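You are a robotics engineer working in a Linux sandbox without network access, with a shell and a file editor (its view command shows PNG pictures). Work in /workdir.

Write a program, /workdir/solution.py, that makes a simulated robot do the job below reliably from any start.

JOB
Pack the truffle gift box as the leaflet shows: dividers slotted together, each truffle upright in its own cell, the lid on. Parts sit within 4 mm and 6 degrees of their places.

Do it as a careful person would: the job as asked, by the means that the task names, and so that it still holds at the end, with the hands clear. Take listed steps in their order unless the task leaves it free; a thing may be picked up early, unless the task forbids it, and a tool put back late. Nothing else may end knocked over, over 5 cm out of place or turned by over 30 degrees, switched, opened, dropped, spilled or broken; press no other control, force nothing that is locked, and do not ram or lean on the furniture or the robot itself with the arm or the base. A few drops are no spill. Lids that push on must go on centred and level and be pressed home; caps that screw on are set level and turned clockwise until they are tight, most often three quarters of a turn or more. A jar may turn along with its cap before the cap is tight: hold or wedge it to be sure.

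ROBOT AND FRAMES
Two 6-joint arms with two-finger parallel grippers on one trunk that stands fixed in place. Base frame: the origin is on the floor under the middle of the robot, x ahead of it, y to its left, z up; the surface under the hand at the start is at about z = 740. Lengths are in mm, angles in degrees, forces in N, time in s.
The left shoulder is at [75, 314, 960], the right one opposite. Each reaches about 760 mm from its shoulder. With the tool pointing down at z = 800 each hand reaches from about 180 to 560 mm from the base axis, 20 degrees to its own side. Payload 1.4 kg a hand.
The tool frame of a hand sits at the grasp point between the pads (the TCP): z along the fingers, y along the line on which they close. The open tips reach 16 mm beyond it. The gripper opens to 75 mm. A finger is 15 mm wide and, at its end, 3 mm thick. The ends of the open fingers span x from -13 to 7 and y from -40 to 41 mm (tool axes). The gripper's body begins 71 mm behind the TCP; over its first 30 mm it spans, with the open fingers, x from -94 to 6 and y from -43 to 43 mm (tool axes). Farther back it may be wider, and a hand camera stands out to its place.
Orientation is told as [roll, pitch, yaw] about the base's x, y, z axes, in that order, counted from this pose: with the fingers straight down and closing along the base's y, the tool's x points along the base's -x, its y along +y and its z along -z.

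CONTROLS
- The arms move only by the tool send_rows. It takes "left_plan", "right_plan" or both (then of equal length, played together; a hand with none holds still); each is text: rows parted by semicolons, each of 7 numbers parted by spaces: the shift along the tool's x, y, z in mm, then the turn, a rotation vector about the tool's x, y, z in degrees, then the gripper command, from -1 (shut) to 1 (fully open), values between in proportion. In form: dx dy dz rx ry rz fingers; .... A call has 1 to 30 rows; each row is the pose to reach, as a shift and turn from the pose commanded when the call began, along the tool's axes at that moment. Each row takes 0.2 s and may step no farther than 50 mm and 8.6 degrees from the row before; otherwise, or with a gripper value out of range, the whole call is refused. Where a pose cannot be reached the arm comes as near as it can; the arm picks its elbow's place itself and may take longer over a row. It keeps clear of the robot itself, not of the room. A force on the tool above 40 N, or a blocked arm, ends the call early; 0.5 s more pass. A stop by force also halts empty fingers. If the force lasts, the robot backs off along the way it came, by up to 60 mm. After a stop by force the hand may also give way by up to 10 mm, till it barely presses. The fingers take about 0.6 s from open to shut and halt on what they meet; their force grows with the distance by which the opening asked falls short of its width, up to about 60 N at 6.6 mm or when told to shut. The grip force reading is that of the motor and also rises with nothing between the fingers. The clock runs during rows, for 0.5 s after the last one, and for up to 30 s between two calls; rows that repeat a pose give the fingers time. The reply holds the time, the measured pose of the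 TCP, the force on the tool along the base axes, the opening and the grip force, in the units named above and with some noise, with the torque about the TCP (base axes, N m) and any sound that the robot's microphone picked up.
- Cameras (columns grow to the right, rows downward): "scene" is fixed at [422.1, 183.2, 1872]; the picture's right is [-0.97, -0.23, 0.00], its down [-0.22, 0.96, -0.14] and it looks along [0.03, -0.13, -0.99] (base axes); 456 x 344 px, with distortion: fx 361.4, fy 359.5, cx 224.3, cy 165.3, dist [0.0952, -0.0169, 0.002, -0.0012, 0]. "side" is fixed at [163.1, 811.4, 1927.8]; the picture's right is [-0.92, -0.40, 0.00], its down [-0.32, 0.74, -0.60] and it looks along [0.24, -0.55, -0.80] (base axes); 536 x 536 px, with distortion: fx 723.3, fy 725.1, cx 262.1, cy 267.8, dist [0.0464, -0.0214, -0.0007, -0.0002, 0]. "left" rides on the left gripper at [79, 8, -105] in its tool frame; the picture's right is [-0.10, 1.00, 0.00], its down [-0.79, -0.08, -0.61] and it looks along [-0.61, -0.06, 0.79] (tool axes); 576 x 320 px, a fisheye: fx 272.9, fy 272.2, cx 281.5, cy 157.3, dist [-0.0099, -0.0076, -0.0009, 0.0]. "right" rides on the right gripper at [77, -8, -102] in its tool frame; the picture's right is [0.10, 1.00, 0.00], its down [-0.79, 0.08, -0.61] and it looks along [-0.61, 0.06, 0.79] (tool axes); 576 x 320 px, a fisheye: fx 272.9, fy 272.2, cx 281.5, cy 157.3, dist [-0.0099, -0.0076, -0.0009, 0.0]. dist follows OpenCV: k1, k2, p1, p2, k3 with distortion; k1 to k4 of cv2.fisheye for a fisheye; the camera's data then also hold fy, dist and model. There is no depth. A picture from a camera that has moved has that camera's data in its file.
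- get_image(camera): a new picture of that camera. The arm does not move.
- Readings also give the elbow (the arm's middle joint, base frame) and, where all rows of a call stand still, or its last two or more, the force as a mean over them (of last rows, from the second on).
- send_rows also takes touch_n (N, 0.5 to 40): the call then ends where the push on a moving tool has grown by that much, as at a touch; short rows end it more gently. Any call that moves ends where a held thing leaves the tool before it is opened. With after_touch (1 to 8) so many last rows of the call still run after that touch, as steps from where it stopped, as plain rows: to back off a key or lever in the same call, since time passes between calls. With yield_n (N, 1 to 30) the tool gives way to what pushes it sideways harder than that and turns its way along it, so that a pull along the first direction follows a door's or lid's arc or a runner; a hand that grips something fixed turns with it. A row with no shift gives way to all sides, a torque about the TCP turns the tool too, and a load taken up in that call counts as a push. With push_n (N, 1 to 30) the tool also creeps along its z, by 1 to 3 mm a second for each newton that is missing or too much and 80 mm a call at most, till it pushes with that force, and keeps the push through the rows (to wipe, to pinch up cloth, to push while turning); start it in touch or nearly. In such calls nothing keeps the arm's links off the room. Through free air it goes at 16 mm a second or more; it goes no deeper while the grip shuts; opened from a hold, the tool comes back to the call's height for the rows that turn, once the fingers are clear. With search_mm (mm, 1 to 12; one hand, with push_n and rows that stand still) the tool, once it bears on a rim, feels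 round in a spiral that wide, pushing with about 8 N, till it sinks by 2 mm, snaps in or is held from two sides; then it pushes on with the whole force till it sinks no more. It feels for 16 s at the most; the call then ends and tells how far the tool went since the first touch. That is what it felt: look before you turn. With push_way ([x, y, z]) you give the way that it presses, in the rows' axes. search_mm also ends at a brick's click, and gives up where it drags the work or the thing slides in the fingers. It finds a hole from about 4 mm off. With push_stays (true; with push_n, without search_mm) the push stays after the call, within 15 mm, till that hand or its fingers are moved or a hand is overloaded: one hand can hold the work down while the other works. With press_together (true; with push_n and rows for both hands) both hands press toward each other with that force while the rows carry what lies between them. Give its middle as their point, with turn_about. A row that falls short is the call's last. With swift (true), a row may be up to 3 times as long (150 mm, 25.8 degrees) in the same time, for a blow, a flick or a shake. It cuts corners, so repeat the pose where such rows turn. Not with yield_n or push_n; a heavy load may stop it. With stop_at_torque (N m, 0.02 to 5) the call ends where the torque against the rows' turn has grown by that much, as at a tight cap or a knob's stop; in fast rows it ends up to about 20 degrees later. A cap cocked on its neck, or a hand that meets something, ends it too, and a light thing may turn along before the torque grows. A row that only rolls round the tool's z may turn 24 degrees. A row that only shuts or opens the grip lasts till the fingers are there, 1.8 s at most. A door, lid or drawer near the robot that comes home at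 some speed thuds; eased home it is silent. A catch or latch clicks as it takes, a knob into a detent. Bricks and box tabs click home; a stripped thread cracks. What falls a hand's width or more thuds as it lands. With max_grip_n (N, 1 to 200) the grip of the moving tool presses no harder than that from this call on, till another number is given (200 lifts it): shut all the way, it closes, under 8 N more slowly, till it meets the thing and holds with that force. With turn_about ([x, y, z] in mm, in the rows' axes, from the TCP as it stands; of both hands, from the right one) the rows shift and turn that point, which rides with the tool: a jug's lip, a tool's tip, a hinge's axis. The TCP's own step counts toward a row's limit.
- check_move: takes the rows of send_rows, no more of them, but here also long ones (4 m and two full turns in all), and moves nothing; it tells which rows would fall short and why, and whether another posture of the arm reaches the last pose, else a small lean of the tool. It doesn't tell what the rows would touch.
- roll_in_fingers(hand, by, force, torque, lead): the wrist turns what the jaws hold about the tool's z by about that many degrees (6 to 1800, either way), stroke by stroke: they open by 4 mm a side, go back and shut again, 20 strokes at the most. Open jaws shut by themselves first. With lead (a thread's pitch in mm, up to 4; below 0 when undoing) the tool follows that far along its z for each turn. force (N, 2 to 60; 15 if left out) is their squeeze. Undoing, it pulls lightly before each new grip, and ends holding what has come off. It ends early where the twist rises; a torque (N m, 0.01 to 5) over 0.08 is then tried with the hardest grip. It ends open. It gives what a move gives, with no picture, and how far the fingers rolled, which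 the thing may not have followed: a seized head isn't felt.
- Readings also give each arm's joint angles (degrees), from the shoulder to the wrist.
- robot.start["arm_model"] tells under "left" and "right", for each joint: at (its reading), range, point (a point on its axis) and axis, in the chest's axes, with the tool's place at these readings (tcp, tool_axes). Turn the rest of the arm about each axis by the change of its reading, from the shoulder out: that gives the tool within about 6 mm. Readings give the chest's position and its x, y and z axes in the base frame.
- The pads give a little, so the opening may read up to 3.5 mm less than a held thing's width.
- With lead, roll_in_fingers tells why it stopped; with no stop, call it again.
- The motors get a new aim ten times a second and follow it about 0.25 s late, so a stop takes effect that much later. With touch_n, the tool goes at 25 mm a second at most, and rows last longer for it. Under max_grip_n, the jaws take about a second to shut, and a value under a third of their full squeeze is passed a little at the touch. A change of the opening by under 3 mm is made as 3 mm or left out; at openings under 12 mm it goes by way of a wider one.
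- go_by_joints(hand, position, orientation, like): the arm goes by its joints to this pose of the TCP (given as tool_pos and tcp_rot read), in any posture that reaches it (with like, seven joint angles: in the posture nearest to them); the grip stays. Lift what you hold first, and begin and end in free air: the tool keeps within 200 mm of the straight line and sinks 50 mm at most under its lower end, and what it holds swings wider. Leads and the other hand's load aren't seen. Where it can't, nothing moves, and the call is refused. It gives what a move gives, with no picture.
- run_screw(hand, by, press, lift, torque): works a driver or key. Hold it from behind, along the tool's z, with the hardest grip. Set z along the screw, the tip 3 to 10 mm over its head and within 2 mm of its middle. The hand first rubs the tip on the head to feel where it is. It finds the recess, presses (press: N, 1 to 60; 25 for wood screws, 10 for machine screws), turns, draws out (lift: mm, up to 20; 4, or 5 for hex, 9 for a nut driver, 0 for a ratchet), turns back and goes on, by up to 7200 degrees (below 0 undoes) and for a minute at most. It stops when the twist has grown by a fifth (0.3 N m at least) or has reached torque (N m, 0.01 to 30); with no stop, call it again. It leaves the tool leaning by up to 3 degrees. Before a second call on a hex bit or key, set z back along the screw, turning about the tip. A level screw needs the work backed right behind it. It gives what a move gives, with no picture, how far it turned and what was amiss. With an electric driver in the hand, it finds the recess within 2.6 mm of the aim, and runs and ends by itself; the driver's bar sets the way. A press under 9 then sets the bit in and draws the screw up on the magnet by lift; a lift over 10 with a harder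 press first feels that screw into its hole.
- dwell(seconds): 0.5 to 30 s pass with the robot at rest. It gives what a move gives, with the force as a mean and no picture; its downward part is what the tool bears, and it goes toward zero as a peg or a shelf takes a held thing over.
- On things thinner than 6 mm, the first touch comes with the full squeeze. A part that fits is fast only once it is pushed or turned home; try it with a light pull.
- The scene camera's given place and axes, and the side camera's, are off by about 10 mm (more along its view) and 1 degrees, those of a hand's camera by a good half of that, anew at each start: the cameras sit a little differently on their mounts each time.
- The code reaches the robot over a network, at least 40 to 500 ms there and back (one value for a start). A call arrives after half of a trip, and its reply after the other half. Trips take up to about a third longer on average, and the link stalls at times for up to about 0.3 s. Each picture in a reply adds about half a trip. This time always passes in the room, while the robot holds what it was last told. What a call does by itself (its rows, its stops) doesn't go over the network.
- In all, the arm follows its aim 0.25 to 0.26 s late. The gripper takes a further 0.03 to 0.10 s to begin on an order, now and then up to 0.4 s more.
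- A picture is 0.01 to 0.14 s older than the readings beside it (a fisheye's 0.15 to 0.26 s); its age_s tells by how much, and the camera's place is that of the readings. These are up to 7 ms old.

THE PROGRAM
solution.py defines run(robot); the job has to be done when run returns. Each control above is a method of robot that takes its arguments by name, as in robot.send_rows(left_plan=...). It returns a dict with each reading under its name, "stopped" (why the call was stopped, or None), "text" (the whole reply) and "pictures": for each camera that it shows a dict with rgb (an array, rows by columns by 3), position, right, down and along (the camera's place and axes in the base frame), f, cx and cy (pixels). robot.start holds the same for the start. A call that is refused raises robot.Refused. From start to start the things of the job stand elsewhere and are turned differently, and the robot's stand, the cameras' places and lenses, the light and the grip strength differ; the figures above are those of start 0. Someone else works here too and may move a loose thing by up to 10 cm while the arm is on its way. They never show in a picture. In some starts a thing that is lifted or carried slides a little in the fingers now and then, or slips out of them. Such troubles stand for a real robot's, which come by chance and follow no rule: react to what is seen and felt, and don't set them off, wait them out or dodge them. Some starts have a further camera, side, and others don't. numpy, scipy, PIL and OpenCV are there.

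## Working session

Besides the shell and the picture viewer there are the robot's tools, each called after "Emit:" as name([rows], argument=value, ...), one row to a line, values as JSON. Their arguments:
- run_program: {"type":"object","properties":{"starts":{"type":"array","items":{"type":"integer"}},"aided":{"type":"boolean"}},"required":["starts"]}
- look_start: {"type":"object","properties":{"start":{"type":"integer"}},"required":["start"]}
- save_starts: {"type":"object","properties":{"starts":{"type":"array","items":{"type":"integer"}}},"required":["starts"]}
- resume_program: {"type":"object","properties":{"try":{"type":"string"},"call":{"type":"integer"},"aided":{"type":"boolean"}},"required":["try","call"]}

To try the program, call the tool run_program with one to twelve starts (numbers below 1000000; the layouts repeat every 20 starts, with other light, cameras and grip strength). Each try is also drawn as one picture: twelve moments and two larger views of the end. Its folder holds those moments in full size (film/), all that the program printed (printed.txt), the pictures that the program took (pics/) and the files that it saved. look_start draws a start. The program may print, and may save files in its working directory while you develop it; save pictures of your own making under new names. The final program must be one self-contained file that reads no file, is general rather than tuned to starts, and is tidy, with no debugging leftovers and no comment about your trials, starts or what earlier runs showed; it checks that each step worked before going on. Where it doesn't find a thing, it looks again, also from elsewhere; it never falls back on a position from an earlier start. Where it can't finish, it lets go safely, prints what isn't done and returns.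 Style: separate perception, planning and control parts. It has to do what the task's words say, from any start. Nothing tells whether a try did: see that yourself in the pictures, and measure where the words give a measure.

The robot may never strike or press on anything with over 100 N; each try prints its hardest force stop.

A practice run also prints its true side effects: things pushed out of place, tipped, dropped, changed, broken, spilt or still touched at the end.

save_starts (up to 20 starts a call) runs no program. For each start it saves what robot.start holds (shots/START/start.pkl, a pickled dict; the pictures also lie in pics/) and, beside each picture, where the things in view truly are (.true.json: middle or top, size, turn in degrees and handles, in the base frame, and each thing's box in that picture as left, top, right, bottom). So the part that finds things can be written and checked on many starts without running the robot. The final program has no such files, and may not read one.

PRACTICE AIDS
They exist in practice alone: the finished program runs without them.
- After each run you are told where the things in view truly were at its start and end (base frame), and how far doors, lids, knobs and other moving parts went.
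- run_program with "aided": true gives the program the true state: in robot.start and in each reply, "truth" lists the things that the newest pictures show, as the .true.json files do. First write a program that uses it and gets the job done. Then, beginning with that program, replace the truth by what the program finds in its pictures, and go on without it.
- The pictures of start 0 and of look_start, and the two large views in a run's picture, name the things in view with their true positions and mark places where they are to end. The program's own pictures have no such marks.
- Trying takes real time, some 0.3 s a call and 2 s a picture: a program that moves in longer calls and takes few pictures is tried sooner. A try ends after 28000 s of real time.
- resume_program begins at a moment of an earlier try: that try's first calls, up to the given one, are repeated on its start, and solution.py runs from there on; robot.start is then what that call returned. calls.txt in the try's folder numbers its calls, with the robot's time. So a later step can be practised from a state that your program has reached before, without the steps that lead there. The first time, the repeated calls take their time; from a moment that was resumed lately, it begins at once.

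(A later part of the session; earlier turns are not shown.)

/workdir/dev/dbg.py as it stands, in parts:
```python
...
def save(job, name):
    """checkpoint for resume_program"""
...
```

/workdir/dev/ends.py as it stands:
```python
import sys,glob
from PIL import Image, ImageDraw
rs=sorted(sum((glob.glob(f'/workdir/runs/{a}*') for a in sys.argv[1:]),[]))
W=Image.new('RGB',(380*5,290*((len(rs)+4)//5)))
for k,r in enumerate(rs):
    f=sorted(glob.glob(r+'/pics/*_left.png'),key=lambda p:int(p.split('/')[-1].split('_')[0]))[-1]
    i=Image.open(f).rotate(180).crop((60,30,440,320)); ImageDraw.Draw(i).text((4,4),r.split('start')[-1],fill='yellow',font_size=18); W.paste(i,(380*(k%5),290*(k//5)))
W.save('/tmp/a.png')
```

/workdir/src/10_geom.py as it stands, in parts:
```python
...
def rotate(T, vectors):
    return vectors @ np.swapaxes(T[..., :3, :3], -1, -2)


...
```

View /workdir/runs/060_start6007/film.png

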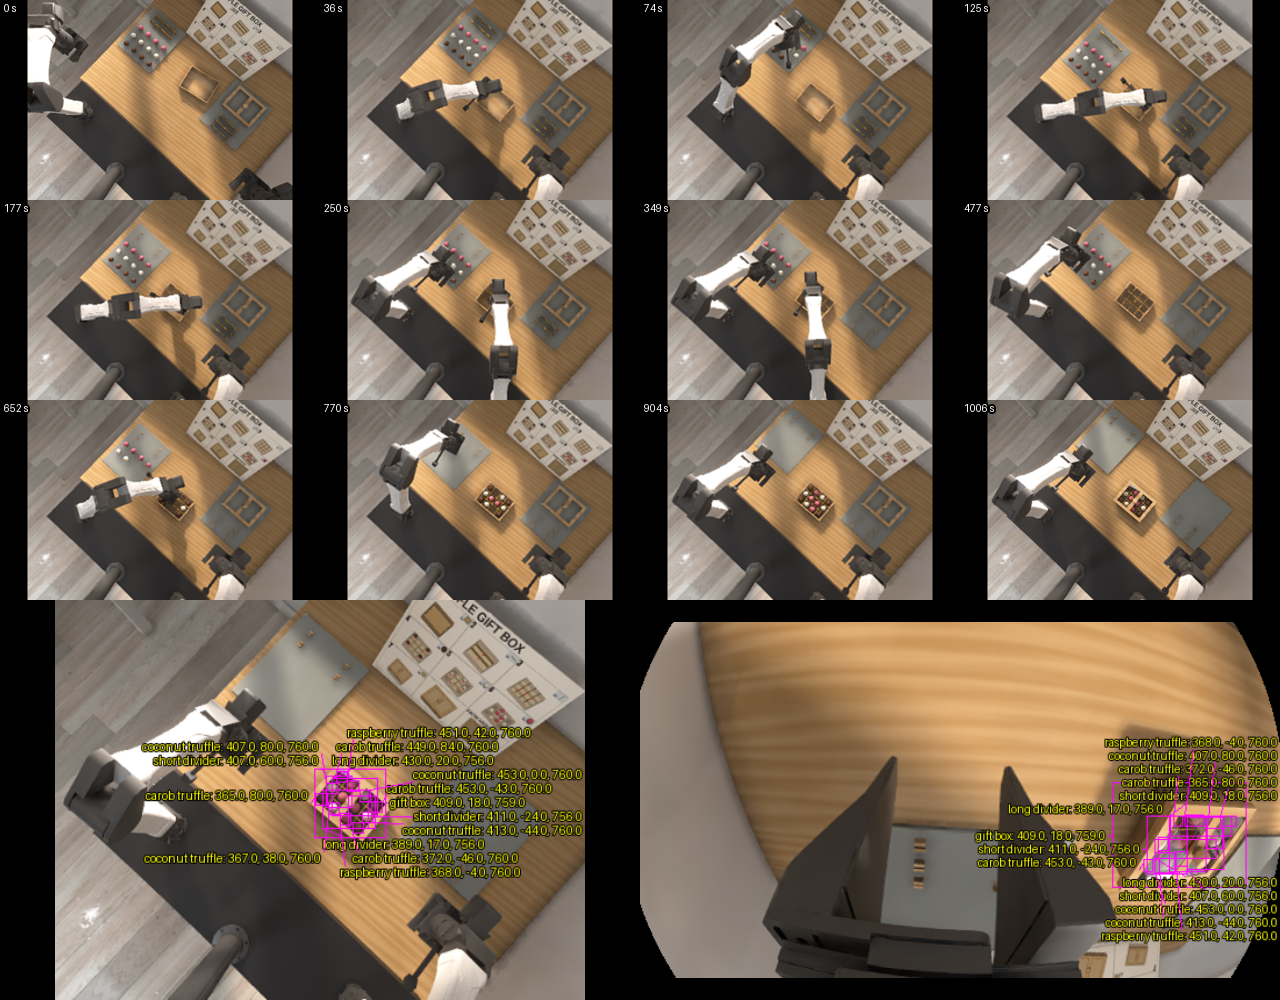

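```bash
cd /workdir && python - <<'EOF'
from PIL import Image, ImageDraw
import glob
r='runs/060_start6016/pics/'
fs=[r+'021_scene.png',r+'056_scene.png']+[f for f in sorted(glob.glob(r+'0[45]*_right.png'))][:2]
print(fs)
W=Image.new('RGB',(1152,700))
for k,f in enumerate(fs):
    i=Image.open(f).convert('RGB'); i.thumbnail((576,350)); ImageDraw.Draw(i).text((4,4),f.split('/')[-1],fill='yellow',font_size=16); W.paste(i,((k%2)*576,(k//2)*350))
W.save('/tmp/b.png')
EOF
cmp solution.py old/final_060.py && echo same
```

```text
['runs/060_start6016/pics/021_scene.png', 'runs/060_start6016/pics/056_scene.png', 'runs/060_start6016/pics/050_right.png', 'runs/060_start6016/pics/051_right.png']
same
```

View /tmp/b.png

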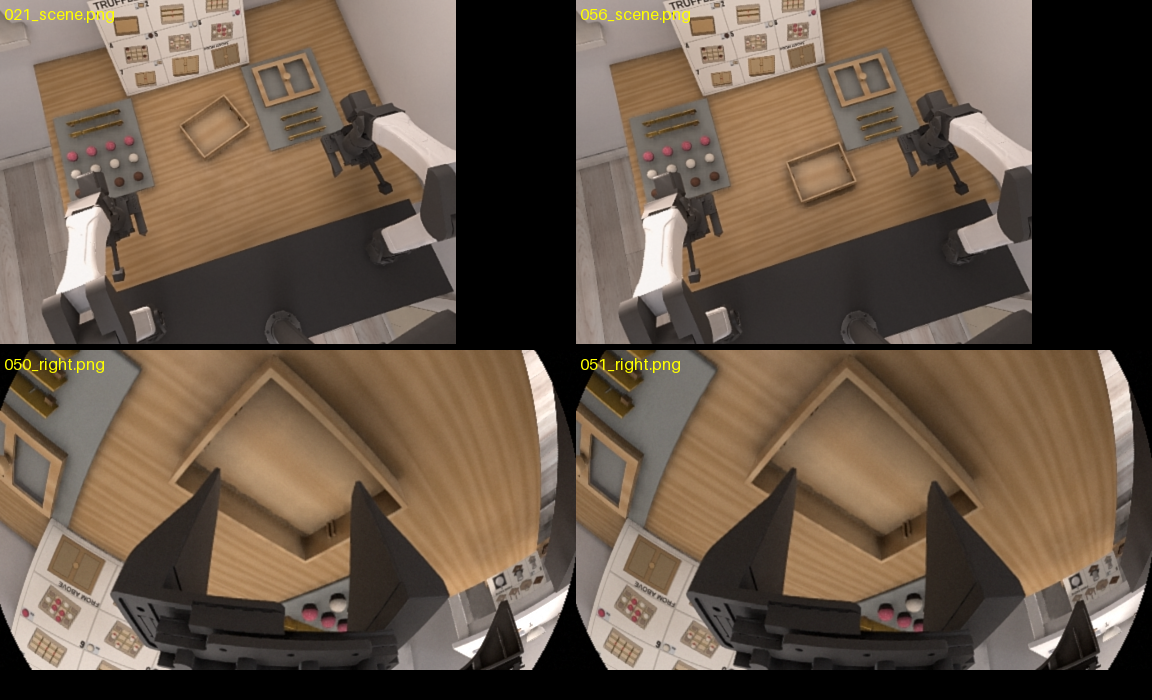

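Emit:
run_program(starts=[6020,6022,6024,6026,6029,6031,6033,6035,6037,6039])

```text
start 6020: the program ran to its end; ended at 1482 s after 1021 calls; force stops 0; side effects: none; picture: runs/061_start6020/film.png
truly, at the start (base frame, mm): gift box middle [569.0, -40.0, 759.0], turned -92.0 degrees; long divider middle [658.0, 350.0, 759.0], turned -90.0 degrees; long divider middle [698.0, 350.0, 759.0], turned -90.0 degrees; short divider middle [448.0, -275.0, 759.0], turned -90.0 degrees; short divider middle [483.0, -275.0, 759.0], turned -90.0 degrees; short divider middle [518.0, -275.0, 759.0], turned -90.0 degrees; carob truffle middle [468.0, 437.0, 763.0], turned -90.0 degrees; carob truffle middle [468.0, 379.0, 763.0], turned -90.0 degrees; carob truffle middle [468.0, 321.0, 763.0], turned -90.0 degrees; carob truffle middle [468.0, 263.0, 763.0], turned -90.0 degrees; coconut truffle middle [528.0, 437.0, 763.0], turned -90.0 degrees; coconut truffle middle [528.0, 379.0, 763.0], turned -90.0 degrees; coconut truffle middle [528.0, 321.0, 763.0], turned -90.0 degrees; coconut truffle middle [528.0, 263.0, 763.0], turned -90.0 degrees; raspberry truffle middle [588.0, 437.0, 763.0], turned -90.0 degrees; raspberry truffle middle [588.0, 379.0, 763.0], turned -90.0 degrees
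truly, at the end (base frame, mm): gift box middle [408.0, 25.0, 759.0], turned -89.0 degrees; long divider middle [429.0, 25.0, 756.0], turned -89.0 degrees; long divider middle [387.0, 26.0, 756.0], turned -89.0 degrees; short divider middle [408.0, 25.0, 756.0], turned 178.0 degrees; short divider middle [409.0, -17.0, 756.0], turned 179.0 degrees; short divider middle [407.0, 68.0, 756.0], turned 180.0 degrees; carob truffle middle [366.0, 89.0, 760.0], turned -116.0 degrees; carob truffle middle [368.0, -38.0, 760.0], turned -106.0 degrees; carob truffle middle [450.0, 88.0, 760.0], turned -94.0 degrees; carob truffle middle [451.0, -38.0, 760.0], turned -81.0 degrees; coconut truffle middle [367.0, 46.0, 760.0], turned -107.0 degrees; coconut truffle middle [452.0, 5.0, 760.0], turned -104.0 degrees; coconut truffle middle [408.0, 88.0, 760.0], turned 177.0 degrees; coconut truffle middle [409.0, -39.0, 760.0], turned -172.0 degrees; raspberry truffle middle [449.0, 46.0, 760.0], turned -105.0 degrees; raspberry truffle middle [408.0, 46.0, 760.0], turned 169.0 degrees
Trouble (place a raspberry truffle): the left arm was stopped: stopped in row 4 (left hand): the held thing left the tool; the commanded pose is now the measured one
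Trouble (check the truffles): a truffle stays off its place
Trouble (check the truffles): a truffle stays off its place
Trouble (check the truffles): a truffle stays off its place
Trouble (check the truffles): a truffle stays off its place
Trouble (check the truffles): a truffle stays off its place
Trouble (put the lid on): the right arm was stopped: stopped in row 1 (right hand): the held thing left the tool; the commanded pose is now the measured one
Not done: check the truffles

start 6022: the program ran to its end; ended at 828 s after 588 calls; force stops 0; side effects: none; picture: runs/061_start6022/film.png
truly, at the start (base frame, mm): gift box middle [565.0, 20.0, 759.0], turned -83.0 degrees; long divider middle [658.0, 350.0, 759.0], turned -90.0 degrees; long divider middle [698.0, 350.0, 759.0], turned -90.0 degrees; short divider middle [448.0, -275.0, 759.0], turned -90.0 degrees; short divider middle [483.0, -275.0, 759.0], turned -90.0 degrees; short divider middle [518.0, -275.0, 759.0], turned -90.0 degrees; carob truffle middle [468.0, 437.0, 763.0], turned -90.0 degrees; carob truffle middle [468.0, 379.0, 763.0], turned -90.0 degrees; carob truffle middle [468.0, 321.0, 763.0], turned -90.0 degrees; carob truffle middle [468.0, 263.0, 763.0], turned -90.0 degrees; coconut truffle middle [528.0, 437.0, 763.0], turned -90.0 degrees; coconut truffle middle [528.0, 379.0, 763.0], turned -90.0 degrees; coconut truffle middle [528.0, 321.0, 763.0], turned -90.0 degrees; coconut truffle middle [528.0, 263.0, 763.0], turned -90.0 degrees; raspberry truffle middle [588.0, 437.0, 763.0], turned -90.0 degrees; raspberry truffle middle [588.0, 379.0, 763.0], turned -90.0 degrees
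truly, at the end (base frame, mm): gift box middle [407.0, 19.0, 759.0], turned -90.0 degrees; long divider middle [429.0, 19.0, 756.0], turned -90.0 degrees; long divider middle [386.0, 19.0, 756.0], turned -90.0 degrees; short divider middle [407.0, 18.0, 756.0], turned 180.0 degrees; short divider middle [407.0, -24.0, 756.0], turned -180.0 degrees; short divider middle [408.0, 61.0, 756.0], turned -179.0 degrees; carob truffle middle [366.0, 82.0, 760.0], turned -117.0 degrees; carob truffle middle [366.0, -44.0, 760.0], turned -106.0 degrees; carob truffle middle [449.0, 82.0, 760.0], turned -95.0 degrees; carob truffle middle [449.0, -44.0, 760.0], turned -84.0 degrees; coconut truffle middle [364.0, 40.0, 760.0], turned -112.0 degrees; coconut truffle middle [450.0, -3.0, 760.0], turned -104.0 degrees; coconut truffle middle [407.0, 81.0, 760.0], turned 176.0 degrees; coconut truffle middle [408.0, -43.0, 760.0], turned -174.0 degrees; raspberry truffle middle [364.0, -1.0, 760.0], turned -109.0 degrees; raspberry truffle middle [448.0, 41.0, 760.0], turned -103.0 degrees

start 6024: the program ran to its end; ended at 1018 s after 658 calls; force stops 0; side effects: none; picture: runs/061_start6024/film.png
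truly, at the start (base frame, mm): gift box middle [569.0, 76.0, 759.0], turned -87.0 degrees; long divider middle [658.0, 350.0, 759.0], turned -90.0 degrees; long divider middle [698.0, 350.0, 759.0], turned -90.0 degrees; short divider middle [448.0, -275.0, 759.0], turned -90.0 degrees; short divider middle [483.0, -275.0, 759.0], turned -90.0 degrees; short divider middle [518.0, -275.0, 759.0], turned -90.0 degrees; carob truffle middle [468.0, 437.0, 763.0], turned -90.0 degrees; carob truffle middle [468.0, 379.0, 763.0], turned -90.0 degrees; carob truffle middle [468.0, 321.0, 763.0], turned -90.0 degrees; carob truffle middle [468.0, 263.0, 763.0], turned -90.0 degrees; coconut truffle middle [528.0, 437.0, 763.0], turned -90.0 degrees; coconut truffle middle [528.0, 379.0, 763.0], turned -90.0 degrees; coconut truffle middle [528.0, 321.0, 763.0], turned -90.0 degrees; coconut truffle middle [528.0, 263.0, 763.0], turned -90.0 degrees; raspberry truffle middle [588.0, 437.0, 763.0], turned -90.0 degrees; raspberry truffle middle [588.0, 379.0, 763.0], turned -90.0 degrees
truly, at the end (base frame, mm): gift box middle [412.0, 21.0, 759.0], turned -86.0 degrees; long divider middle [433.0, 22.0, 756.0], turned -86.0 degrees; long divider middle [391.0, 20.0, 756.0], turned -86.0 degrees; short divider middle [412.0, 21.0, 756.0], turned -177.0 degrees; short divider middle [415.0, -22.0, 756.0], turned -176.0 degrees; short divider middle [409.0, 63.0, 756.0], turned -176.0 degrees; carob truffle middle [366.0, 82.0, 760.0], turned -117.0 degrees; carob truffle middle [374.0, -44.0, 760.0], turned -104.0 degrees; carob truffle middle [449.0, 87.0, 760.0], turned -92.0 degrees; carob truffle middle [457.0, -40.0, 760.0], turned -81.0 degrees; coconut truffle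 middle [368.0, 39.0, 760.0], turned -109.0 degrees; coconut truffle middle [455.0, 5.0, 760.0], turned -101.0 degrees; coconut truffle middle [407.0, 83.0, 760.0], turned 177.0 degrees; coconut truffle middle [417.0, -44.0, 760.0], turned -171.0 degrees; raspberry truffle middle [371.0, -1.0, 760.0], turned -106.0 degrees; raspberry truffle middle [453.0, 45.0, 760.0], turned -100.0 degrees

start 6026: the program ran to its end; ended at 840 s after 570 calls; force stops 0; side effects: none; picture: runs/061_start6026/film.png
truly, at the start (base frame, mm): gift box middle [566.0, -10.0, 759.0], turned -113.0 degrees; long divider middle [658.0, 350.0, 759.0], turned -90.0 degrees; long divider middle [698.0, 350.0, 759.0], turned -90.0 degrees; short divider middle [448.0, -275.0, 759.0], turned -90.0 degrees; short divider middle [483.0, -275.0, 759.0], turned -90.0 degrees; short divider middle [518.0, -275.0, 759.0], turned -90.0 degrees; carob truffle middle [468.0, 437.0, 763.0], turned -90.0 degrees; carob truffle middle [468.0, 379.0, 763.0], turned -90.0 degrees; carob truffle middle [468.0, 321.0, 763.0], turned -90.0 degrees; carob truffle middle [468.0, 263.0, 763.0], turned -90.0 degrees; coconut truffle middle [528.0, 437.0, 763.0], turned -90.0 degrees; coconut truffle middle [528.0, 379.0, 763.0], turned -90.0 degrees; coconut truffle middle [528.0, 321.0, 763.0], turned -90.0 degrees; coconut truffle middle [528.0, 263.0, 763.0], turned -90.0 degrees; raspberry truffle middle [588.0, 437.0, 763.0], turned -90.0 degrees; raspberry truffle middle [588.0, 379.0, 763.0], turned -90.0 degrees
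truly, at the end (base frame, mm): gift box middle [410.0, 10.0, 759.0], turned -87.0 degrees; long divider middle [390.0, 9.0, 756.0], turned -87.0 degrees; long divider middle [431.0, 12.0, 756.0], turned -87.0 degrees; short divider middle [410.0, 10.0, 756.0], turned -177.0 degrees; short divider middle [408.0, 52.0, 756.0], turned -177.0 degrees; short divider middle [412.0, -32.0, 756.0], turned -176.0 degrees; carob truffle middle [456.0, -49.0, 760.0], turned -118.0 degrees; carob truffle middle [449.0, 75.0, 760.0], turned -108.0 degrees; carob truffle middle [373.0, -54.0, 760.0], turned -96.0 degrees; carob truffle middle [367.0, 71.0, 760.0], turned -86.0 degrees; coconut truffle middle [453.0, -8.0, 760.0], turned -113.0 degrees; coconut truffle middle [368.0, 30.0, 760.0], turned -104.0 degrees; coconut truffle middle [414.0, -54.0, 760.0], turned 177.0 degrees; coconut truffle middle [407.0, 73.0, 760.0], turned -175.0 degrees; raspberry truffle middle [451.0, 34.0, 760.0], turned -110.0 degrees; raspberry truffle middle [369.0, -13.0, 760.0], turned -102.0 degrees

start 6029: the program ran to its end; ended at 863 s after 609 calls; force stops 0; side effects: none; picture: runs/061_start6029/film.png
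truly, at the start (base frame, mm): gift box middle [569.0, 27.0, 759.0], turned -61.0 degrees; long divider middle [658.0, 350.0, 759.0], turned -90.0 degrees; long divider middle [698.0, 350.0, 759.0], turned -90.0 degrees; short divider middle [448.0, -275.0, 759.0], turned -90.0 degrees; short divider middle [483.0, -275.0, 759.0], turned -90.0 degrees; short divider middle [518.0, -275.0, 759.0], turned -90.0 degrees; carob truffle middle [468.0, 437.0, 763.0], turned -90.0 degrees; carob truffle middle [468.0, 379.0, 763.0], turned -90.0 degrees; carob truffle middle [468.0, 321.0, 763.0], turned -90.0 degrees; carob truffle middle [468.0, 263.0, 763.0], turned -90.0 degrees; coconut truffle middle [528.0, 437.0, 763.0], turned -90.0 degrees; coconut truffle middle [528.0, 379.0, 763.0], turned -90.0 degrees; coconut truffle middle [528.0, 321.0, 763.0], turned -90.0 degrees; coconut truffle middle [528.0, 263.0, 763.0], turned -90.0 degrees; raspberry truffle middle [588.0, 437.0, 763.0], turned -90.0 degrees; raspberry truffle middle [588.0, 379.0, 763.0], turned -90.0 degrees
truly, at the end (base frame, mm): gift box middle [411.0, 27.0, 759.0], turned -89.0 degrees; long divider middle [432.0, 27.0, 756.0], turned -89.0 degrees; long divider middle [389.0, 27.0, 756.0], turned -89.0 degrees; short divider middle [410.0, 27.0, 756.0], turned 179.0 degrees; short divider middle [411.0, -15.0, 756.0], turned -179.0 degrees; short divider middle [410.0, 70.0, 756.0], turned 179.0 degrees; carob truffle middle [368.0, 89.0, 760.0], turned -115.0 degrees; carob truffle middle [372.0, -37.0, 760.0], turned -104.0 degrees; carob truffle middle [451.0, 92.0, 760.0], turned -92.0 degrees; carob truffle middle [455.0, -35.0, 760.0], turned -80.0 degrees; coconut truffle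 middle [369.0, 47.0, 760.0], turned -109.0 degrees; coconut truffle middle [452.0, 7.0, 760.0], turned -101.0 degrees; coconut truffle middle [411.0, 90.0, 760.0], turned 178.0 degrees; coconut truffle middle [412.0, -36.0, 760.0], turned -172.0 degrees; raspberry truffle middle [368.0, 7.0, 760.0], turned -107.0 degrees; raspberry truffle middle [451.0, 49.0, 760.0], turned -100.0 degrees
Trouble (calibrate the right arm): the looks at the box don't agree

start 6031: the program ran to its end; ended at 883 s after 554 calls; force stops 0; side effects: none; picture: runs/061_start6031/film.png
truly, at the start (base frame, mm): gift box middle [564.0, -16.0, 759.0], turned -63.0 degrees; long divider middle [658.0, 350.0, 759.0], turned -90.0 degrees; long divider middle [698.0, 350.0, 759.0], turned -90.0 degrees; short divider middle [448.0, -275.0, 759.0], turned -90.0 degrees; short divider middle [483.0, -275.0, 759.0], turned -90.0 degrees; short divider middle [518.0, -275.0, 759.0], turned -90.0 degrees; carob truffle middle [468.0, 437.0, 763.0], turned -90.0 degrees; carob truffle middle [468.0, 379.0, 763.0], turned -90.0 degrees; carob truffle middle [468.0, 321.0, 763.0], turned -90.0 degrees; carob truffle middle [468.0, 263.0, 763.0], turned -90.0 degrees; coconut truffle middle [528.0, 437.0, 763.0], turned -90.0 degrees; coconut truffle middle [528.0, 379.0, 763.0], turned -90.0 degrees; coconut truffle middle [528.0, 321.0, 763.0], turned -90.0 degrees; coconut truffle middle [528.0, 263.0, 763.0], turned -90.0 degrees; raspberry truffle middle [588.0, 437.0, 763.0], turned -90.0 degrees; raspberry truffle middle [588.0, 379.0, 763.0], turned -90.0 degrees
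truly, at the end (base frame, mm): gift box middle [412.0, 17.0, 759.0], turned -88.0 degrees; long divider middle [434.0, 17.0, 756.0], turned -88.0 degrees; long divider middle [391.0, 16.0, 756.0], turned -88.0 degrees; short divider middle [412.0, 16.0, 756.0], turned -179.0 degrees; short divider middle [414.0, -26.0, 756.0], turned -178.0 degrees; short divider middle [411.0, 59.0, 756.0], turned -178.0 degrees; carob truffle middle [369.0, 78.0, 760.0], turned -116.0 degrees; carob truffle middle [373.0, -47.0, 760.0], turned -106.0 degrees; carob truffle middle [452.0, 82.0, 760.0], turned -93.0 degrees; carob truffle middle [458.0, -44.0, 760.0], turned -81.0 degrees; coconut truffle middle [370.0, 36.0, 760.0], turned -110.0 degrees; coconut truffle middle [455.0, -2.0, 760.0], turned -102.0 degrees; coconut truffle middle [409.0, 79.0, 760.0], turned 177.0 degrees; coconut truffle middle [414.0, -47.0, 760.0], turned -173.0 degrees; raspberry truffle middle [370.0, -5.0, 760.0], turned -107.0 degrees; raspberry truffle middle [453.0, 40.0, 760.0], turned -100.0 degrees

start 6033: the program ran to its end; ended at 1797 s after 1060 calls; force stops 0; side effects: none; picture: runs/061_start6033/film.png
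truly, at the start (base frame, mm): gift box middle [558.0, 17.0, 759.0], turned -55.0 degrees; long divider middle [658.0, 350.0, 759.0], turned -90.0 degrees; long divider middle [698.0, 350.0, 759.0], turned -90.0 degrees; short divider middle [448.0, -275.0, 759.0], turned -90.0 degrees; short divider middle [483.0, -275.0, 759.0], turned -90.0 degrees; short divider middle [518.0, -275.0, 759.0], turned -90.0 degrees; carob truffle middle [468.0, 437.0, 763.0], turned -90.0 degrees; carob truffle middle [468.0, 379.0, 763.0], turned -90.0 degrees; carob truffle middle [468.0, 321.0, 763.0], turned -90.0 degrees; carob truffle middle [468.0, 263.0, 763.0], turned -90.0 degrees; coconut truffle middle [528.0, 437.0, 763.0], turned -90.0 degrees; coconut truffle middle [528.0, 379.0, 763.0], turned -90.0 degrees; coconut truffle middle [528.0, 321.0, 763.0], turned -90.0 degrees; coconut truffle middle [528.0, 263.0, 763.0], turned -90.0 degrees; raspberry truffle middle [588.0, 437.0, 763.0], turned -90.0 degrees; raspberry truffle middle [588.0, 379.0, 763.0], turned -90.0 degrees
truly, at the end (base frame, mm): gift box middle [412.0, 17.0, 759.0], turned -87.0 degrees; long divider middle [433.0, 19.0, 756.0], turned -87.0 degrees; long divider middle [390.0, 15.0, 756.0], turned -87.0 degrees; short divider middle [411.0, 17.0, 756.0], turned -174.0 degrees; short divider middle [414.0, -26.0, 756.0], turned -174.0 degrees; short divider middle [409.0, 59.0, 756.0], turned -174.0 degrees; carob truffle middle [365.0, 77.0, 760.0], turned -102.0 degrees; carob truffle middle [374.0, -51.0, 760.0], turned -103.0 degrees; carob truffle middle [451.0, 84.0, 760.0], turned -102.0 degrees; carob truffle middle [456.0, -43.0, 760.0], turned -94.0 degrees; coconut truffle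 middle [366.0, 35.0, 760.0], turned -113.0 degrees; coconut truffle middle [456.0, 0.0, 760.0], turned -102.0 degrees; coconut truffle middle [408.0, 80.0, 760.0], turned 175.0 degrees; coconut truffle middle [415.0, -48.0, 760.0], turned 168.0 degrees; raspberry truffle middle [371.0, -10.0, 760.0], turned -132.0 degrees; raspberry truffle middle [453.0, 40.0, 760.0], turned -102.0 degrees
Truffles have shifted under the lid.
Trouble (check the truffles): a truffle stays off its place

start 6035: the program ran to its end; ended at 1021 s after 692 calls; force stops 0; side effects: coconut truffle broken; picture: runs/061_start6035/film.png
truly, at the start (base frame, mm): gift box middle [576.0, 33.0, 759.0], turned -86.0 degrees; long divider middle [658.0, 350.0, 759.0], turned -90.0 degrees; long divider middle [698.0, 350.0, 759.0], turned -90.0 degrees; short divider middle [448.0, -275.0, 759.0], turned -90.0 degrees; short divider middle [483.0, -275.0, 759.0], turned -90.0 degrees; short divider middle [518.0, -275.0, 759.0], turned -90.0 degrees; carob truffle middle [468.0, 437.0, 763.0], turned -90.0 degrees; carob truffle middle [468.0, 379.0, 763.0], turned -90.0 degrees; carob truffle middle [468.0, 321.0, 763.0], turned -90.0 degrees; carob truffle middle [468.0, 263.0, 763.0], turned -90.0 degrees; coconut truffle middle [528.0, 437.0, 763.0], turned -90.0 degrees; coconut truffle middle [528.0, 379.0, 763.0], turned -90.0 degrees; coconut truffle middle [528.0, 321.0, 763.0], turned -90.0 degrees; coconut truffle middle [528.0, 263.0, 763.0], turned -90.0 degrees; raspberry truffle middle [588.0, 437.0, 763.0], turned -90.0 degrees; raspberry truffle middle [588.0, 379.0, 763.0], turned -90.0 degrees
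truly, at the end (base frame, mm): gift box middle [408.0, 18.0, 759.0], turned -87.0 degrees; long divider middle [429.0, 18.0, 756.0], turned -87.0 degrees; long divider middle [386.0, 16.0, 756.0], turned -87.0 degrees; short divider middle [407.0, 17.0, 756.0], turned -177.0 degrees; short divider middle [409.0, -25.0, 756.0], turned -178.0 degrees; short divider middle [406.0, 60.0, 756.0], turned -176.0 degrees; carob truffle middle [364.0, 79.0, 760.0], turned -116.0 degrees; carob truffle middle [368.0, -46.0, 760.0], turned -106.0 degrees; carob truffle middle [447.0, 83.0, 760.0], turned -93.0 degrees; carob truffle middle [451.0, -43.0, 760.0], turned -78.0 degrees; coconut truffle middle [365.0, 37.0, 760.0], turned -110.0 degrees; coconut truffle middle [450.0, -3.0, 760.0], turned -102.0 degrees; coconut truffle middle [405.0, 80.0, 760.0], turned 178.0 degrees; coconut truffle middle [411.0, -45.0, 760.0], turned -172.0 degrees; raspberry truffle middle [367.0, -5.0, 760.0], turned -107.0 degrees; raspberry truffle middle [447.0, 41.0, 760.0], turned -100.0 degrees
Truffles have shifted under the lid.

start 6037: the program ran to its end; ended at 928 s after 611 calls; force stops 0; side effects: none; picture: runs/061_start6037/film.png
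truly, at the start (base frame, mm): gift box middle [552.0, -11.0, 759.0], turned -89.0 degrees; long divider middle [658.0, 350.0, 759.0], turned -90.0 degrees; long divider middle [698.0, 350.0, 759.0], turned -90.0 degrees; short divider middle [448.0, -275.0, 759.0], turned -90.0 degrees; short divider middle [483.0, -275.0, 759.0], turned -90.0 degrees; short divider middle [518.0, -275.0, 759.0], turned -90.0 degrees; carob truffle middle [468.0, 437.0, 763.0], turned -90.0 degrees; carob truffle middle [468.0, 379.0, 763.0], turned -90.0 degrees; carob truffle middle [468.0, 321.0, 763.0], turned -90.0 degrees; carob truffle middle [468.0, 263.0, 763.0], turned -90.0 degrees; coconut truffle middle [528.0, 437.0, 763.0], turned -90.0 degrees; coconut truffle middle [528.0, 379.0, 763.0], turned -90.0 degrees; coconut truffle middle [528.0, 321.0, 763.0], turned -90.0 degrees; coconut truffle middle [528.0, 263.0, 763.0], turned -90.0 degrees; raspberry truffle middle [588.0, 437.0, 763.0], turned -90.0 degrees; raspberry truffle middle [588.0, 379.0, 763.0], turned -90.0 degrees
truly, at the end (base frame, mm): gift box middle [401.0, 18.0, 759.0], turned -90.0 degrees; long divider middle [423.0, 18.0, 756.0], turned -90.0 degrees; long divider middle [380.0, 19.0, 756.0], turned -90.0 degrees; short divider middle [401.0, 18.0, 756.0], turned 178.0 degrees; short divider middle [401.0, -24.0, 756.0], turned 179.0 degrees; short divider middle [402.0, 61.0, 756.0], turned -179.0 degrees; carob truffle middle [361.0, 81.0, 760.0], turned -132.0 degrees; carob truffle middle [360.0, -44.0, 760.0], turned -105.0 degrees; carob truffle middle [444.0, 81.0, 760.0], turned -96.0 degrees; carob truffle middle [442.0, -47.0, 760.0], turned -82.0 degrees; coconut truffle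 middle [359.0, 39.0, 760.0], turned -114.0 degrees; coconut truffle middle [443.0, -3.0, 760.0], turned -106.0 degrees; coconut truffle middle [402.0, 79.0, 760.0], turned 174.0 degrees; coconut truffle middle [402.0, -46.0, 760.0], turned -176.0 degrees; raspberry truffle middle [360.0, -2.0, 760.0], turned -111.0 degrees; raspberry truffle middle [443.0, 39.0, 760.0], turned -104.0 degrees

start 6039: the program ran to its end; ended at 930 s after 615 calls; force stops 0; side effects: none; picture: runs/061_start6039/film.png
truly, at the start (base frame, mm): gift box middle [556.0, 1.0, 759.0], turned -103.0 degrees; long divider middle [656.0, 344.0, 759.0], turned -90.0 degrees; long divider middle [696.0, 345.0, 759.0], turned -90.0 degrees; short divider middle [448.0, -275.0, 759.0], turned -90.0 degrees; short divider middle [483.0, -275.0, 759.0], turned -90.0 degrees; short divider middle [518.0, -275.0, 759.0], turned -90.0 degrees; carob truffle middle [466.0, 430.0, 763.0], turned -90.0 degrees; carob truffle middle [466.0, 372.0, 763.0], turned -90.0 degrees; carob truffle middle [467.0, 314.0, 763.0], turned -90.0 degrees; carob truffle middle [467.0, 256.0, 763.0], turned -90.0 degrees; coconut truffle middle [526.0, 430.0, 763.0], turned -90.0 degrees; coconut truffle middle [526.0, 372.0, 763.0], turned -90.0 degrees; coconut truffle middle [527.0, 314.0, 763.0], turned -90.0 degrees; coconut truffle middle [527.0, 256.0, 763.0], turned -90.0 degrees; raspberry truffle middle [586.0, 431.0, 763.0], turned -90.0 degrees; raspberry truffle middle [586.0, 373.0, 763.0], turned -90.0 degrees
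truly, at the end (base frame, mm): gift box middle [410.0, 20.0, 759.0], turned -89.0 degrees; long divider middle [389.0, 20.0, 756.0], turned -89.0 degrees; long divider middle [432.0, 20.0, 756.0], turned -89.0 degrees; short divider middle [411.0, 20.0, 756.0], turned -179.0 degrees; short divider middle [410.0, 62.0, 756.0], turned -179.0 degrees; short divider middle [411.0, -23.0, 756.0], turned -180.0 degrees; carob truffle middle [453.0, -43.0, 760.0], turned -114.0 degrees; carob truffle middle [451.0, 84.0, 760.0], turned -103.0 degrees; carob truffle middle [371.0, -43.0, 760.0], turned -91.0 degrees; carob truffle middle [368.0, 83.0, 760.0], turned -81.0 degrees; coconut truffle middle [451.0, 0.0, 760.0], turned -109.0 degrees; coconut truffle middle [368.0, 41.0, 760.0], turned -103.0 degrees; coconut truffle middle [412.0, -42.0, 760.0], turned 178.0 degrees; coconut truffle middle [410.0, 81.0, 760.0], turned -172.0 degrees; raspberry truffle middle [452.0, 43.0, 760.0], turned -104.0 degrees; raspberry truffle middle [369.0, -1.0, 760.0], turned -100.0 degrees
```

```bash
cd /workdir; cat > dev/meas.py <<'EOF'
import numpy as np
def meas(s,b,c,t):
    c=np.array(c,float); 
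    a=np.radians(b[2]); R=np.array([[np.cos(a),-np.sin(a)],[np.sin(a),np.cos(a)]])
    q=(np.array(t)-b[:2])@R; d=np.c_[q[:,0]-(np.floor(q[:,0]/42)+.5)*42,q[:,1]-np.round(q[:,1]/42)*42]; e=np.hypot(*d.T)
    p=(c[:,:2]-b[:2])@R; ec=np.hypot(*(p-np.round(p/21)*21).T); ea=np.abs((c[:,2]-b[2]+45)%90-45)
    print(s,'truffles',e.round(1),'dividers max %.1f mm %.0f deg'%(ec.max(),ea.max()))
EOF
python - <<'EOF'
import sys; sys.path.insert(0,'dev')
from meas import *
meas(6020,(408,25,-89),[(429,25,-89),(387,26,-89),(408,25,178),(409,-17,179),(407,68,180)],[(366,89),(368,-38),(450,88),(451,-38),(367,46),(452,5),(408,88),(409,-39),(449,46),(408,46)])
meas(6033,(412,17,-87),[(433,19,-87),(390,15,-87),(411,17,-174),(414,-26,-174),(409,59,-174)],[(365,77),(374,-51),(451,84),(456,-43),(366,35),(456,0),(408,80),(415,-48),(371,-10),(453,40)])
meas(6035,(408,18,-87),[(429,18,-87),(386,16,-87),(407,17,-177),(409,-25,-178),(406,60,-176)],[(364,79),(368,-46),(447,83),(451,-43),(365,37),(450,-3),(405,80),(411,-45),(367,-5),(447,41)])
meas(6037,(401,18,-90),[(423,18,-90)],[(361,81),(360,-44),(444,81),(442,-47),(359,39),(443,-3),(402,79),(402,-46),(360,-2),(443,39)])
meas(6029,(411,27,-89),[(432,27,-89)],[(368,89),(372,-37),(451,92),(455,-35),(369,47),(452,7),(411,90),(412,-36),(368,7),(451,49)])
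meas(6024,(412,21,-86),[(433,22,-86)],[(366,82),(374,-44),(449,87),(457,-40),(368,39),(455,5),(407,83),(417,-44),(371,-1),(453,45)])
EOF
python dev/ends.py 061
```

```text
6020 truffles [2.1 1.2 1.3 0.7 1.5 1.7 1.1 1.  1.  0.4] dividers max 1.4 mm 3 deg
6033 truffles [1.9 3.  1.9 1.4 3.1 2.  0.7 2.1 3.8 0.2] dividers max 1.4 mm 3 deg
6035 truffles [1.3 1.8 0.4 2.3 0.2 2.5 1.  0.3 0.2 1.9] dividers max 1.6 mm 1 deg
6037 truffles [2.  1.4 1.  2.2 0.  0.  2.2 1.4 1.4 0. ] dividers max 1.0 mm 0 deg
6029 truffles [0.3 1.9 1.6 0.9 0.4 1.4 1.1 0.1 2.2 1.6] dividers max 0.4 mm 0 deg
6024 truffles [1.1 0.9 0.6 1.7 0.6 2.1 1.  2.2 2.  0.6] dividers max 0.5 mm 0 deg
```

View /tmp/a.png

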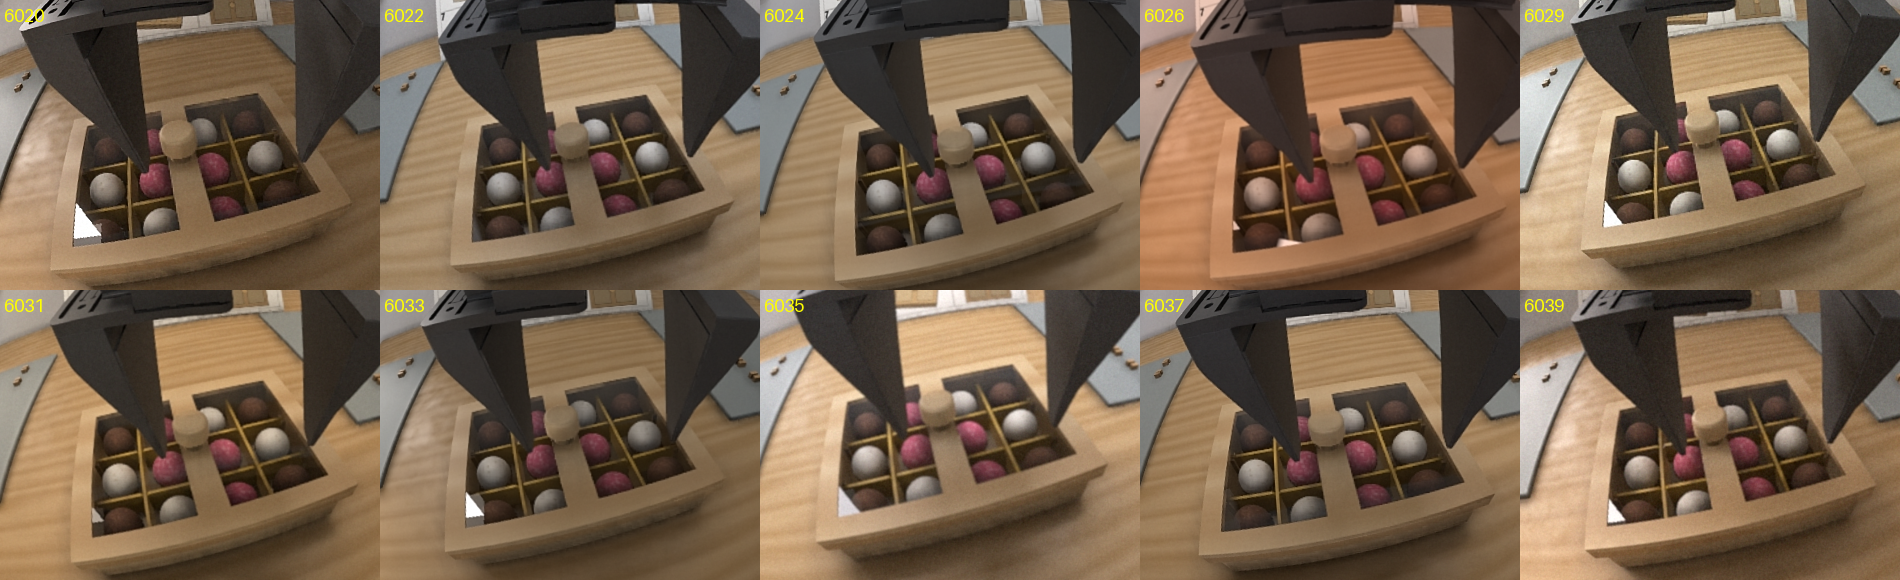

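```bash
cd /workdir && head -5 runs/061_start6020/calls.txt; awk '{print $4}' runs/061_start6020/calls.txt | sort | uniq -c; for s in 6020 6033 6035; do echo $s; ls runs/061_start$s/pics | grep "scene.png" | tr '\n' ' '; echo; ls runs/061_start$s/pics | grep "right.png" | sort -n | awk -F_ '$1>330{printf "%s ",$1}'; echo; done; cat runs/061_start6020/pics/500_left.json 2>/dev/null | head -c 600; cat dev/e8.py; cat dev/dbg.py | head -90
```

```text
1 1.1 s go_by_joints
2 2.2 s send_rows
3 4.0 s send_rows
4 4.0 s get_image
5 5.6 s send_rows
    379 get_image
      2 go_by_joints
    640 send_rows
6020
000_scene.png 019_scene.png 1013_scene.png 1038_scene.png 522_scene.png 710_scene.png 784_scene.png 860_scene.png 937_scene.png 
1019 1023 1025 1026 1032 1040 1042 1046 
6033
000_scene.png 020_scene.png 1035_scene.png 
610 616 618 624 655 657 660 1064 1069 1071 1074 
6035
000_scene.png 019_scene.png 
588 592 594 596 600 644 646 651 700 704 706 709 


def main(robot):
    if robot.start['t'] > 1:
        job = restore(robot)
    else:
        job = Packer(robot); watch({a.hand: a.eye for a in job.arms})
    undone = job.work()
    job.withdraw()
    if undone: print('Not done from', undone[0], len(undone))


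import pickle, time
np.set_printoptions(precision=2, suppress=True, linewidth=200)
NOTES = open('notes.txt', 'w'); LOG = []; T0 = time.time(); STATE = {'n': 0, 'truth': None, 'pic': None}


def note(tag, *args, fit=None):
    print('%4d %4.0f %s' % (STATE['n'], time.time() - T0, tag), *['%.2f' % a if isinstance(a, float) else a for a in args], flush=True, file=NOTES)
    if fit is not None and fit.sights:
        im = cv2.resize(fit.sights[0][0].rgb[..., ::-1], None, fx=2, fy=2, interpolation=cv2.INTER_CUBIC)
        for (view, _, _), (at, _), shown, good in zip(fit.sights, fit._outlines(fit.x), fit.shown, fit.matched):
            if view.rgb is not fit.sights[0][0].rgb: continue
            for u, g in zip(at[shown > 0], good[shown > 0]):
                x, y = np.rint(u * 2 + .5).astype(int); im[y:y + 2, x:x + 2] = (0, 255, 0) if g else (0, 0, 255)
        STATE['k'] = STATE.get('k', 0) + 1
        cv2.imwrite('fit_%03d_%03d_%s.jpg' % (STATE['n'], STATE['k'], tag), im[::-1, ::-1], [1, 93, cv2.IMWRITE_JPEG_SAMPLING_FACTOR, cv2.IMWRITE_JPEG_SAMPLING_FACTOR_444])


class Spy:
    def __init__(s, robot): s.robot = robot; s.start = robot.start; s.Refused = robot.Refused; s.last = robot.start

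    def __getattr__(s, name):
        def call(**kw):
            STATE['n'] += 1
            r = getattr(s.robot, name)(**kw)
            if r.get('truth'): STATE['truth'] = r['truth']
            if name == 'get_image':
                LOG.append(dict(n=STATE['n'], cam=kw['camera'], pic={k: v for k, v in r['pictures'][kw['camera']].items() if k != 'rgb'}, truth=r.get('truth'),
                                read={k: v for k, v in s.last.items() if k not in ('pictures', 'truth', 'text')},
                                state={k: copy.deepcopy(f()) for k, f in WATCH.items()}))
            else: s.last = r
            return r
        return call


WATCH = {}; MOVES = []
for _k, _s in enumerate(TOPPLED): globals()['TOPPLED_%d' % _k] = _s
del _s


def tell(site): return [(t.kind[:3],*(site.pose@t.place)[:3,3].round().astype(int).tolist())+(('az%d'%np.degrees(np.arctan2(*(site.pose[:3,:3]@t.shape.axis)[1::-1])),) if t.shape in TOPPLED else ()) for t in site.things if t.shape not in SEATED.values()]


_look = Eye.look
def look(self, site, spreads=(NEAR, FAR), covers=(), **kw):
    names = {id(v): k for k, v in globals().items() if isinstance(v, Shape)}; load = self.arm.load
    info = dict(shape=names[id(site.shape)], pose=site.pose, things=[(t.kind, names[id(t.shape)], t.place) for t in site.things],
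                held=[(names[id(load.shape)], load.held)] if load else [], covers=[(names[id(s)], T) for s, T in covers], spreads=spreads)
    view = _look(self, site, spreads, covers, **kw)
    info['result'] = view.pose if view else None; LOG[-1]['look'] = info
    return view
Eye.look = look


def watch(eyes):
    for h, e in eyes.items():
        WATCH[h] = lambda e=e: dict(mount=e.mount, pose=e.arm.pose, offsets=e.arm.offsets, drift=e.arm.drift, lean=e.arm.lean)


def checkpoint(job):
    save(job, '%02d' % len(job.steps)); note('step', job.steps[0][0])


def run(robot):
    try: main(Spy(robot))
    except Trouble as e: print('TROUBLE', e)
    finally: pickle.dump(LOG, open('log.pkl', 'wb'))


def save(job, name):
    """checkpoint for resume_program"""
    robot = job.robot
    class P(pickle.Pickler):
        def persistent_id(s, o):
            if o is robot: return 'robot'
            if isinstance(o, Shape): return next(k for k, v in globals().items() if v is o)
            if isinstance(o, (type, type(save))) and globals().get(o.__name__) is o: return o.__name__
            if isinstance(o, dict) and 'pictures' in o: return 'reply'
    steps, job.steps = job.steps, len(job.steps)
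    P(open('cp_%s.pkl' % name, 'wb')).dump((STATE['n'], job)); job.steps = steps; note('checkpoint', name, 'call', STATE['n'])
    open('cp_%s.key' % name, 'w').write(repr(robot.last['left_tool_pos'] + robot.last['right_tool_pos']))


def restore(robot, path=None):
    import glob
    if path is None:
        here = np.array(list(robot.start['left_tool_pos']) + list(robot.start['right_tool_pos']))
        keys = sorted(glob.glob('/workdir/runs/*/cp_*.key'), reverse=True)
        path = min(keys, key=lambda k: round(np.abs(np.array(eval(open(k).read())) - here).max(), 2))[:-3] + 'pkl'
```

```bash
cd /workdir && cat > dev/strip.py <<'EOF'
"""strip.py RUN from to [cam] [step] -> /tmp/a.png"""
import sys,glob
from PIL import Image, ImageDraw
r,a,b=sys.argv[1],int(sys.argv[2]),int(sys.argv[3]); cam=sys.argv[4] if len(sys.argv)>4 else '*'; step=int(sys.argv[5]) if len(sys.argv)>5 else 1
num=lambda p:int(p.split('/')[-1].split('_')[0])
fs=sorted((f for f in glob.glob(f'/workdir/runs/{r}/pics/*_{cam}.png') if a<=num(f)<=b),key=num)[::step][:20]
W=Image.new('RGB',(380*5,290*((len(fs)+4)//5)))
for k,f in enumerate(fs):
    i=Image.open(f).convert('RGB'); i=i.rotate(180).crop((90,30,470,320)) if 'scene' not in f else i.resize((380,290))
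    ImageDraw.Draw(i).text((4,4),f.split('/')[-1][:-4],fill='yellow',font_size=18); W.paste(i,(380*(k%5),290*(k//5)))
W.save('/tmp/a.png'); print(len(fs))
EOF
python dev/strip.py 061_start6020 730 790
```

```text
20
```

View /tmp/a.png

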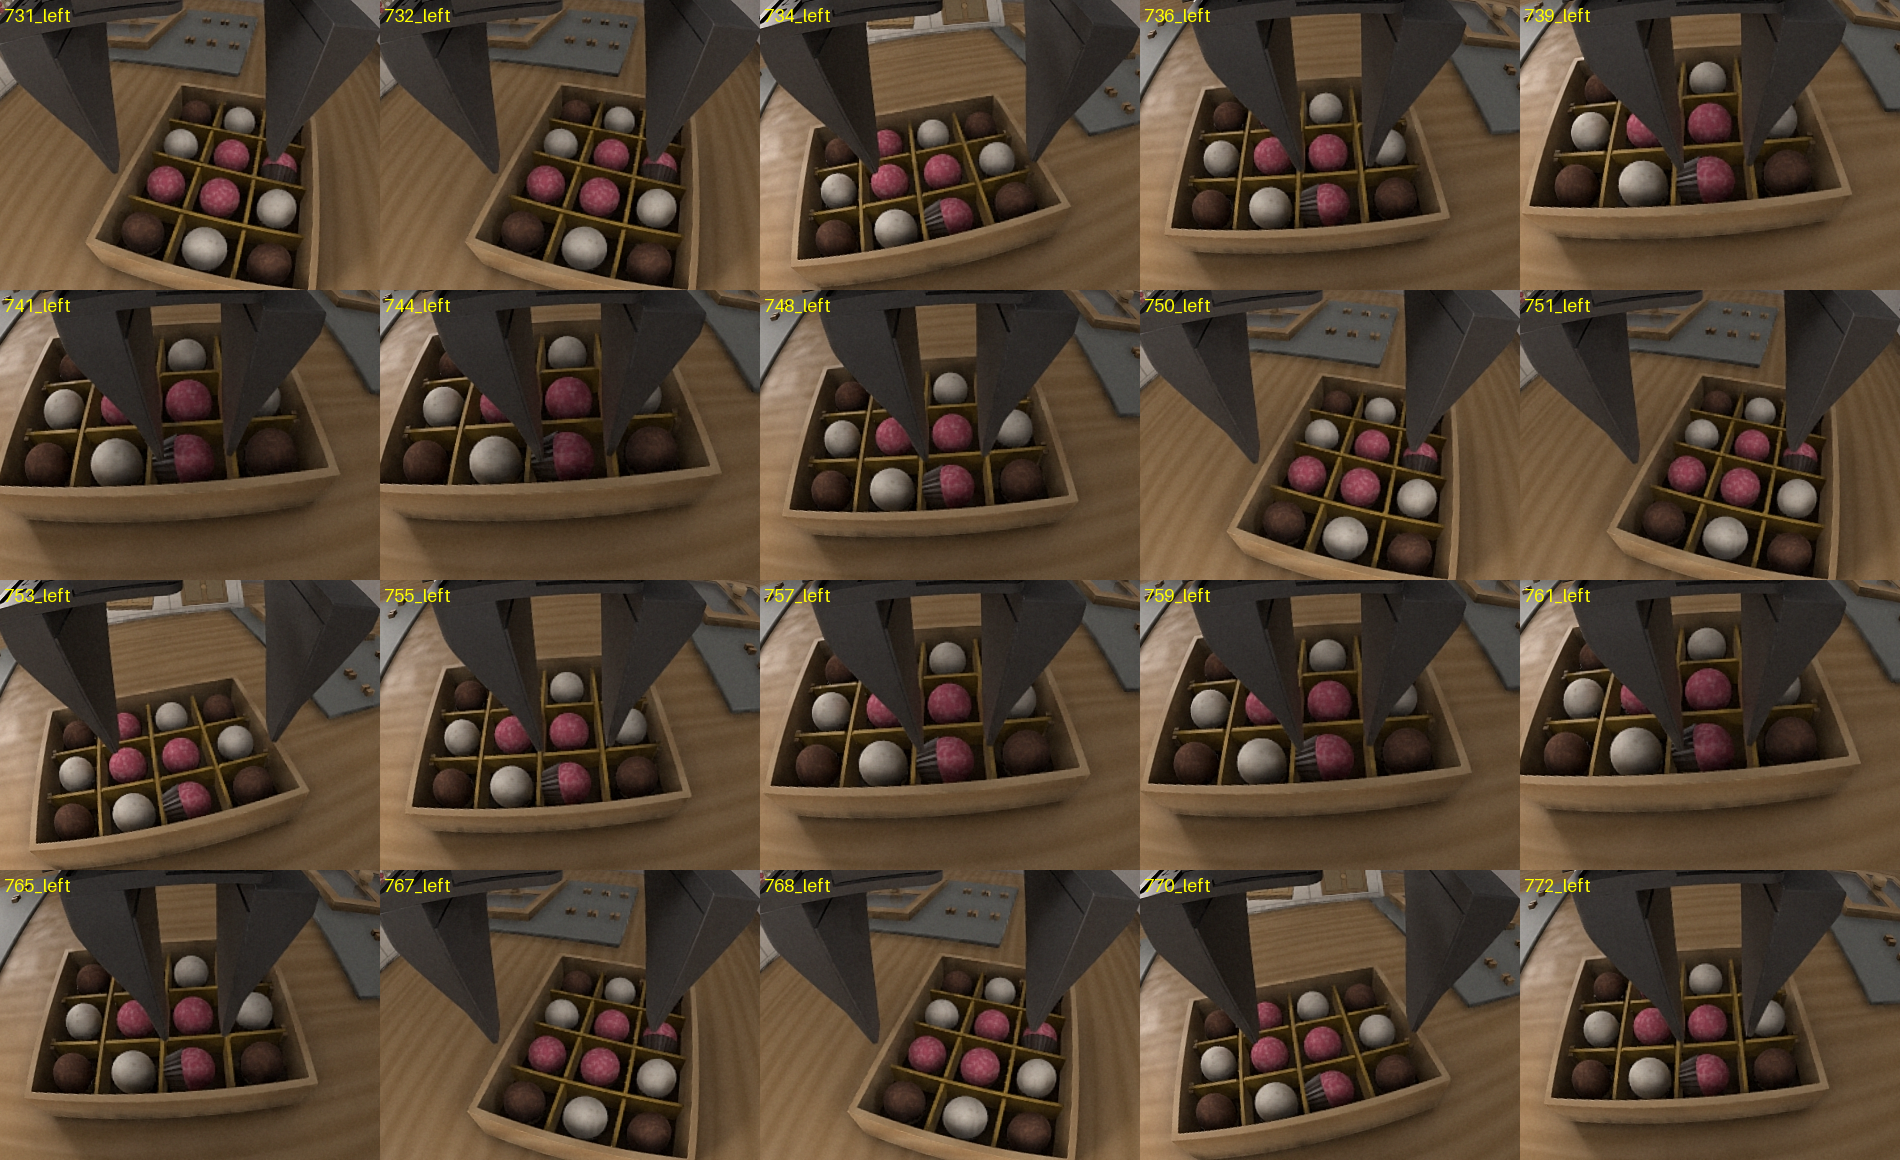

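```bash
cd /workdir && python dev/strip.py 061_start6020 512 575 left; cp /tmp/a.png /tmp/b.png; python dev/strip.py 061_start6035 535 700 left 2
```

```text
20
20
```

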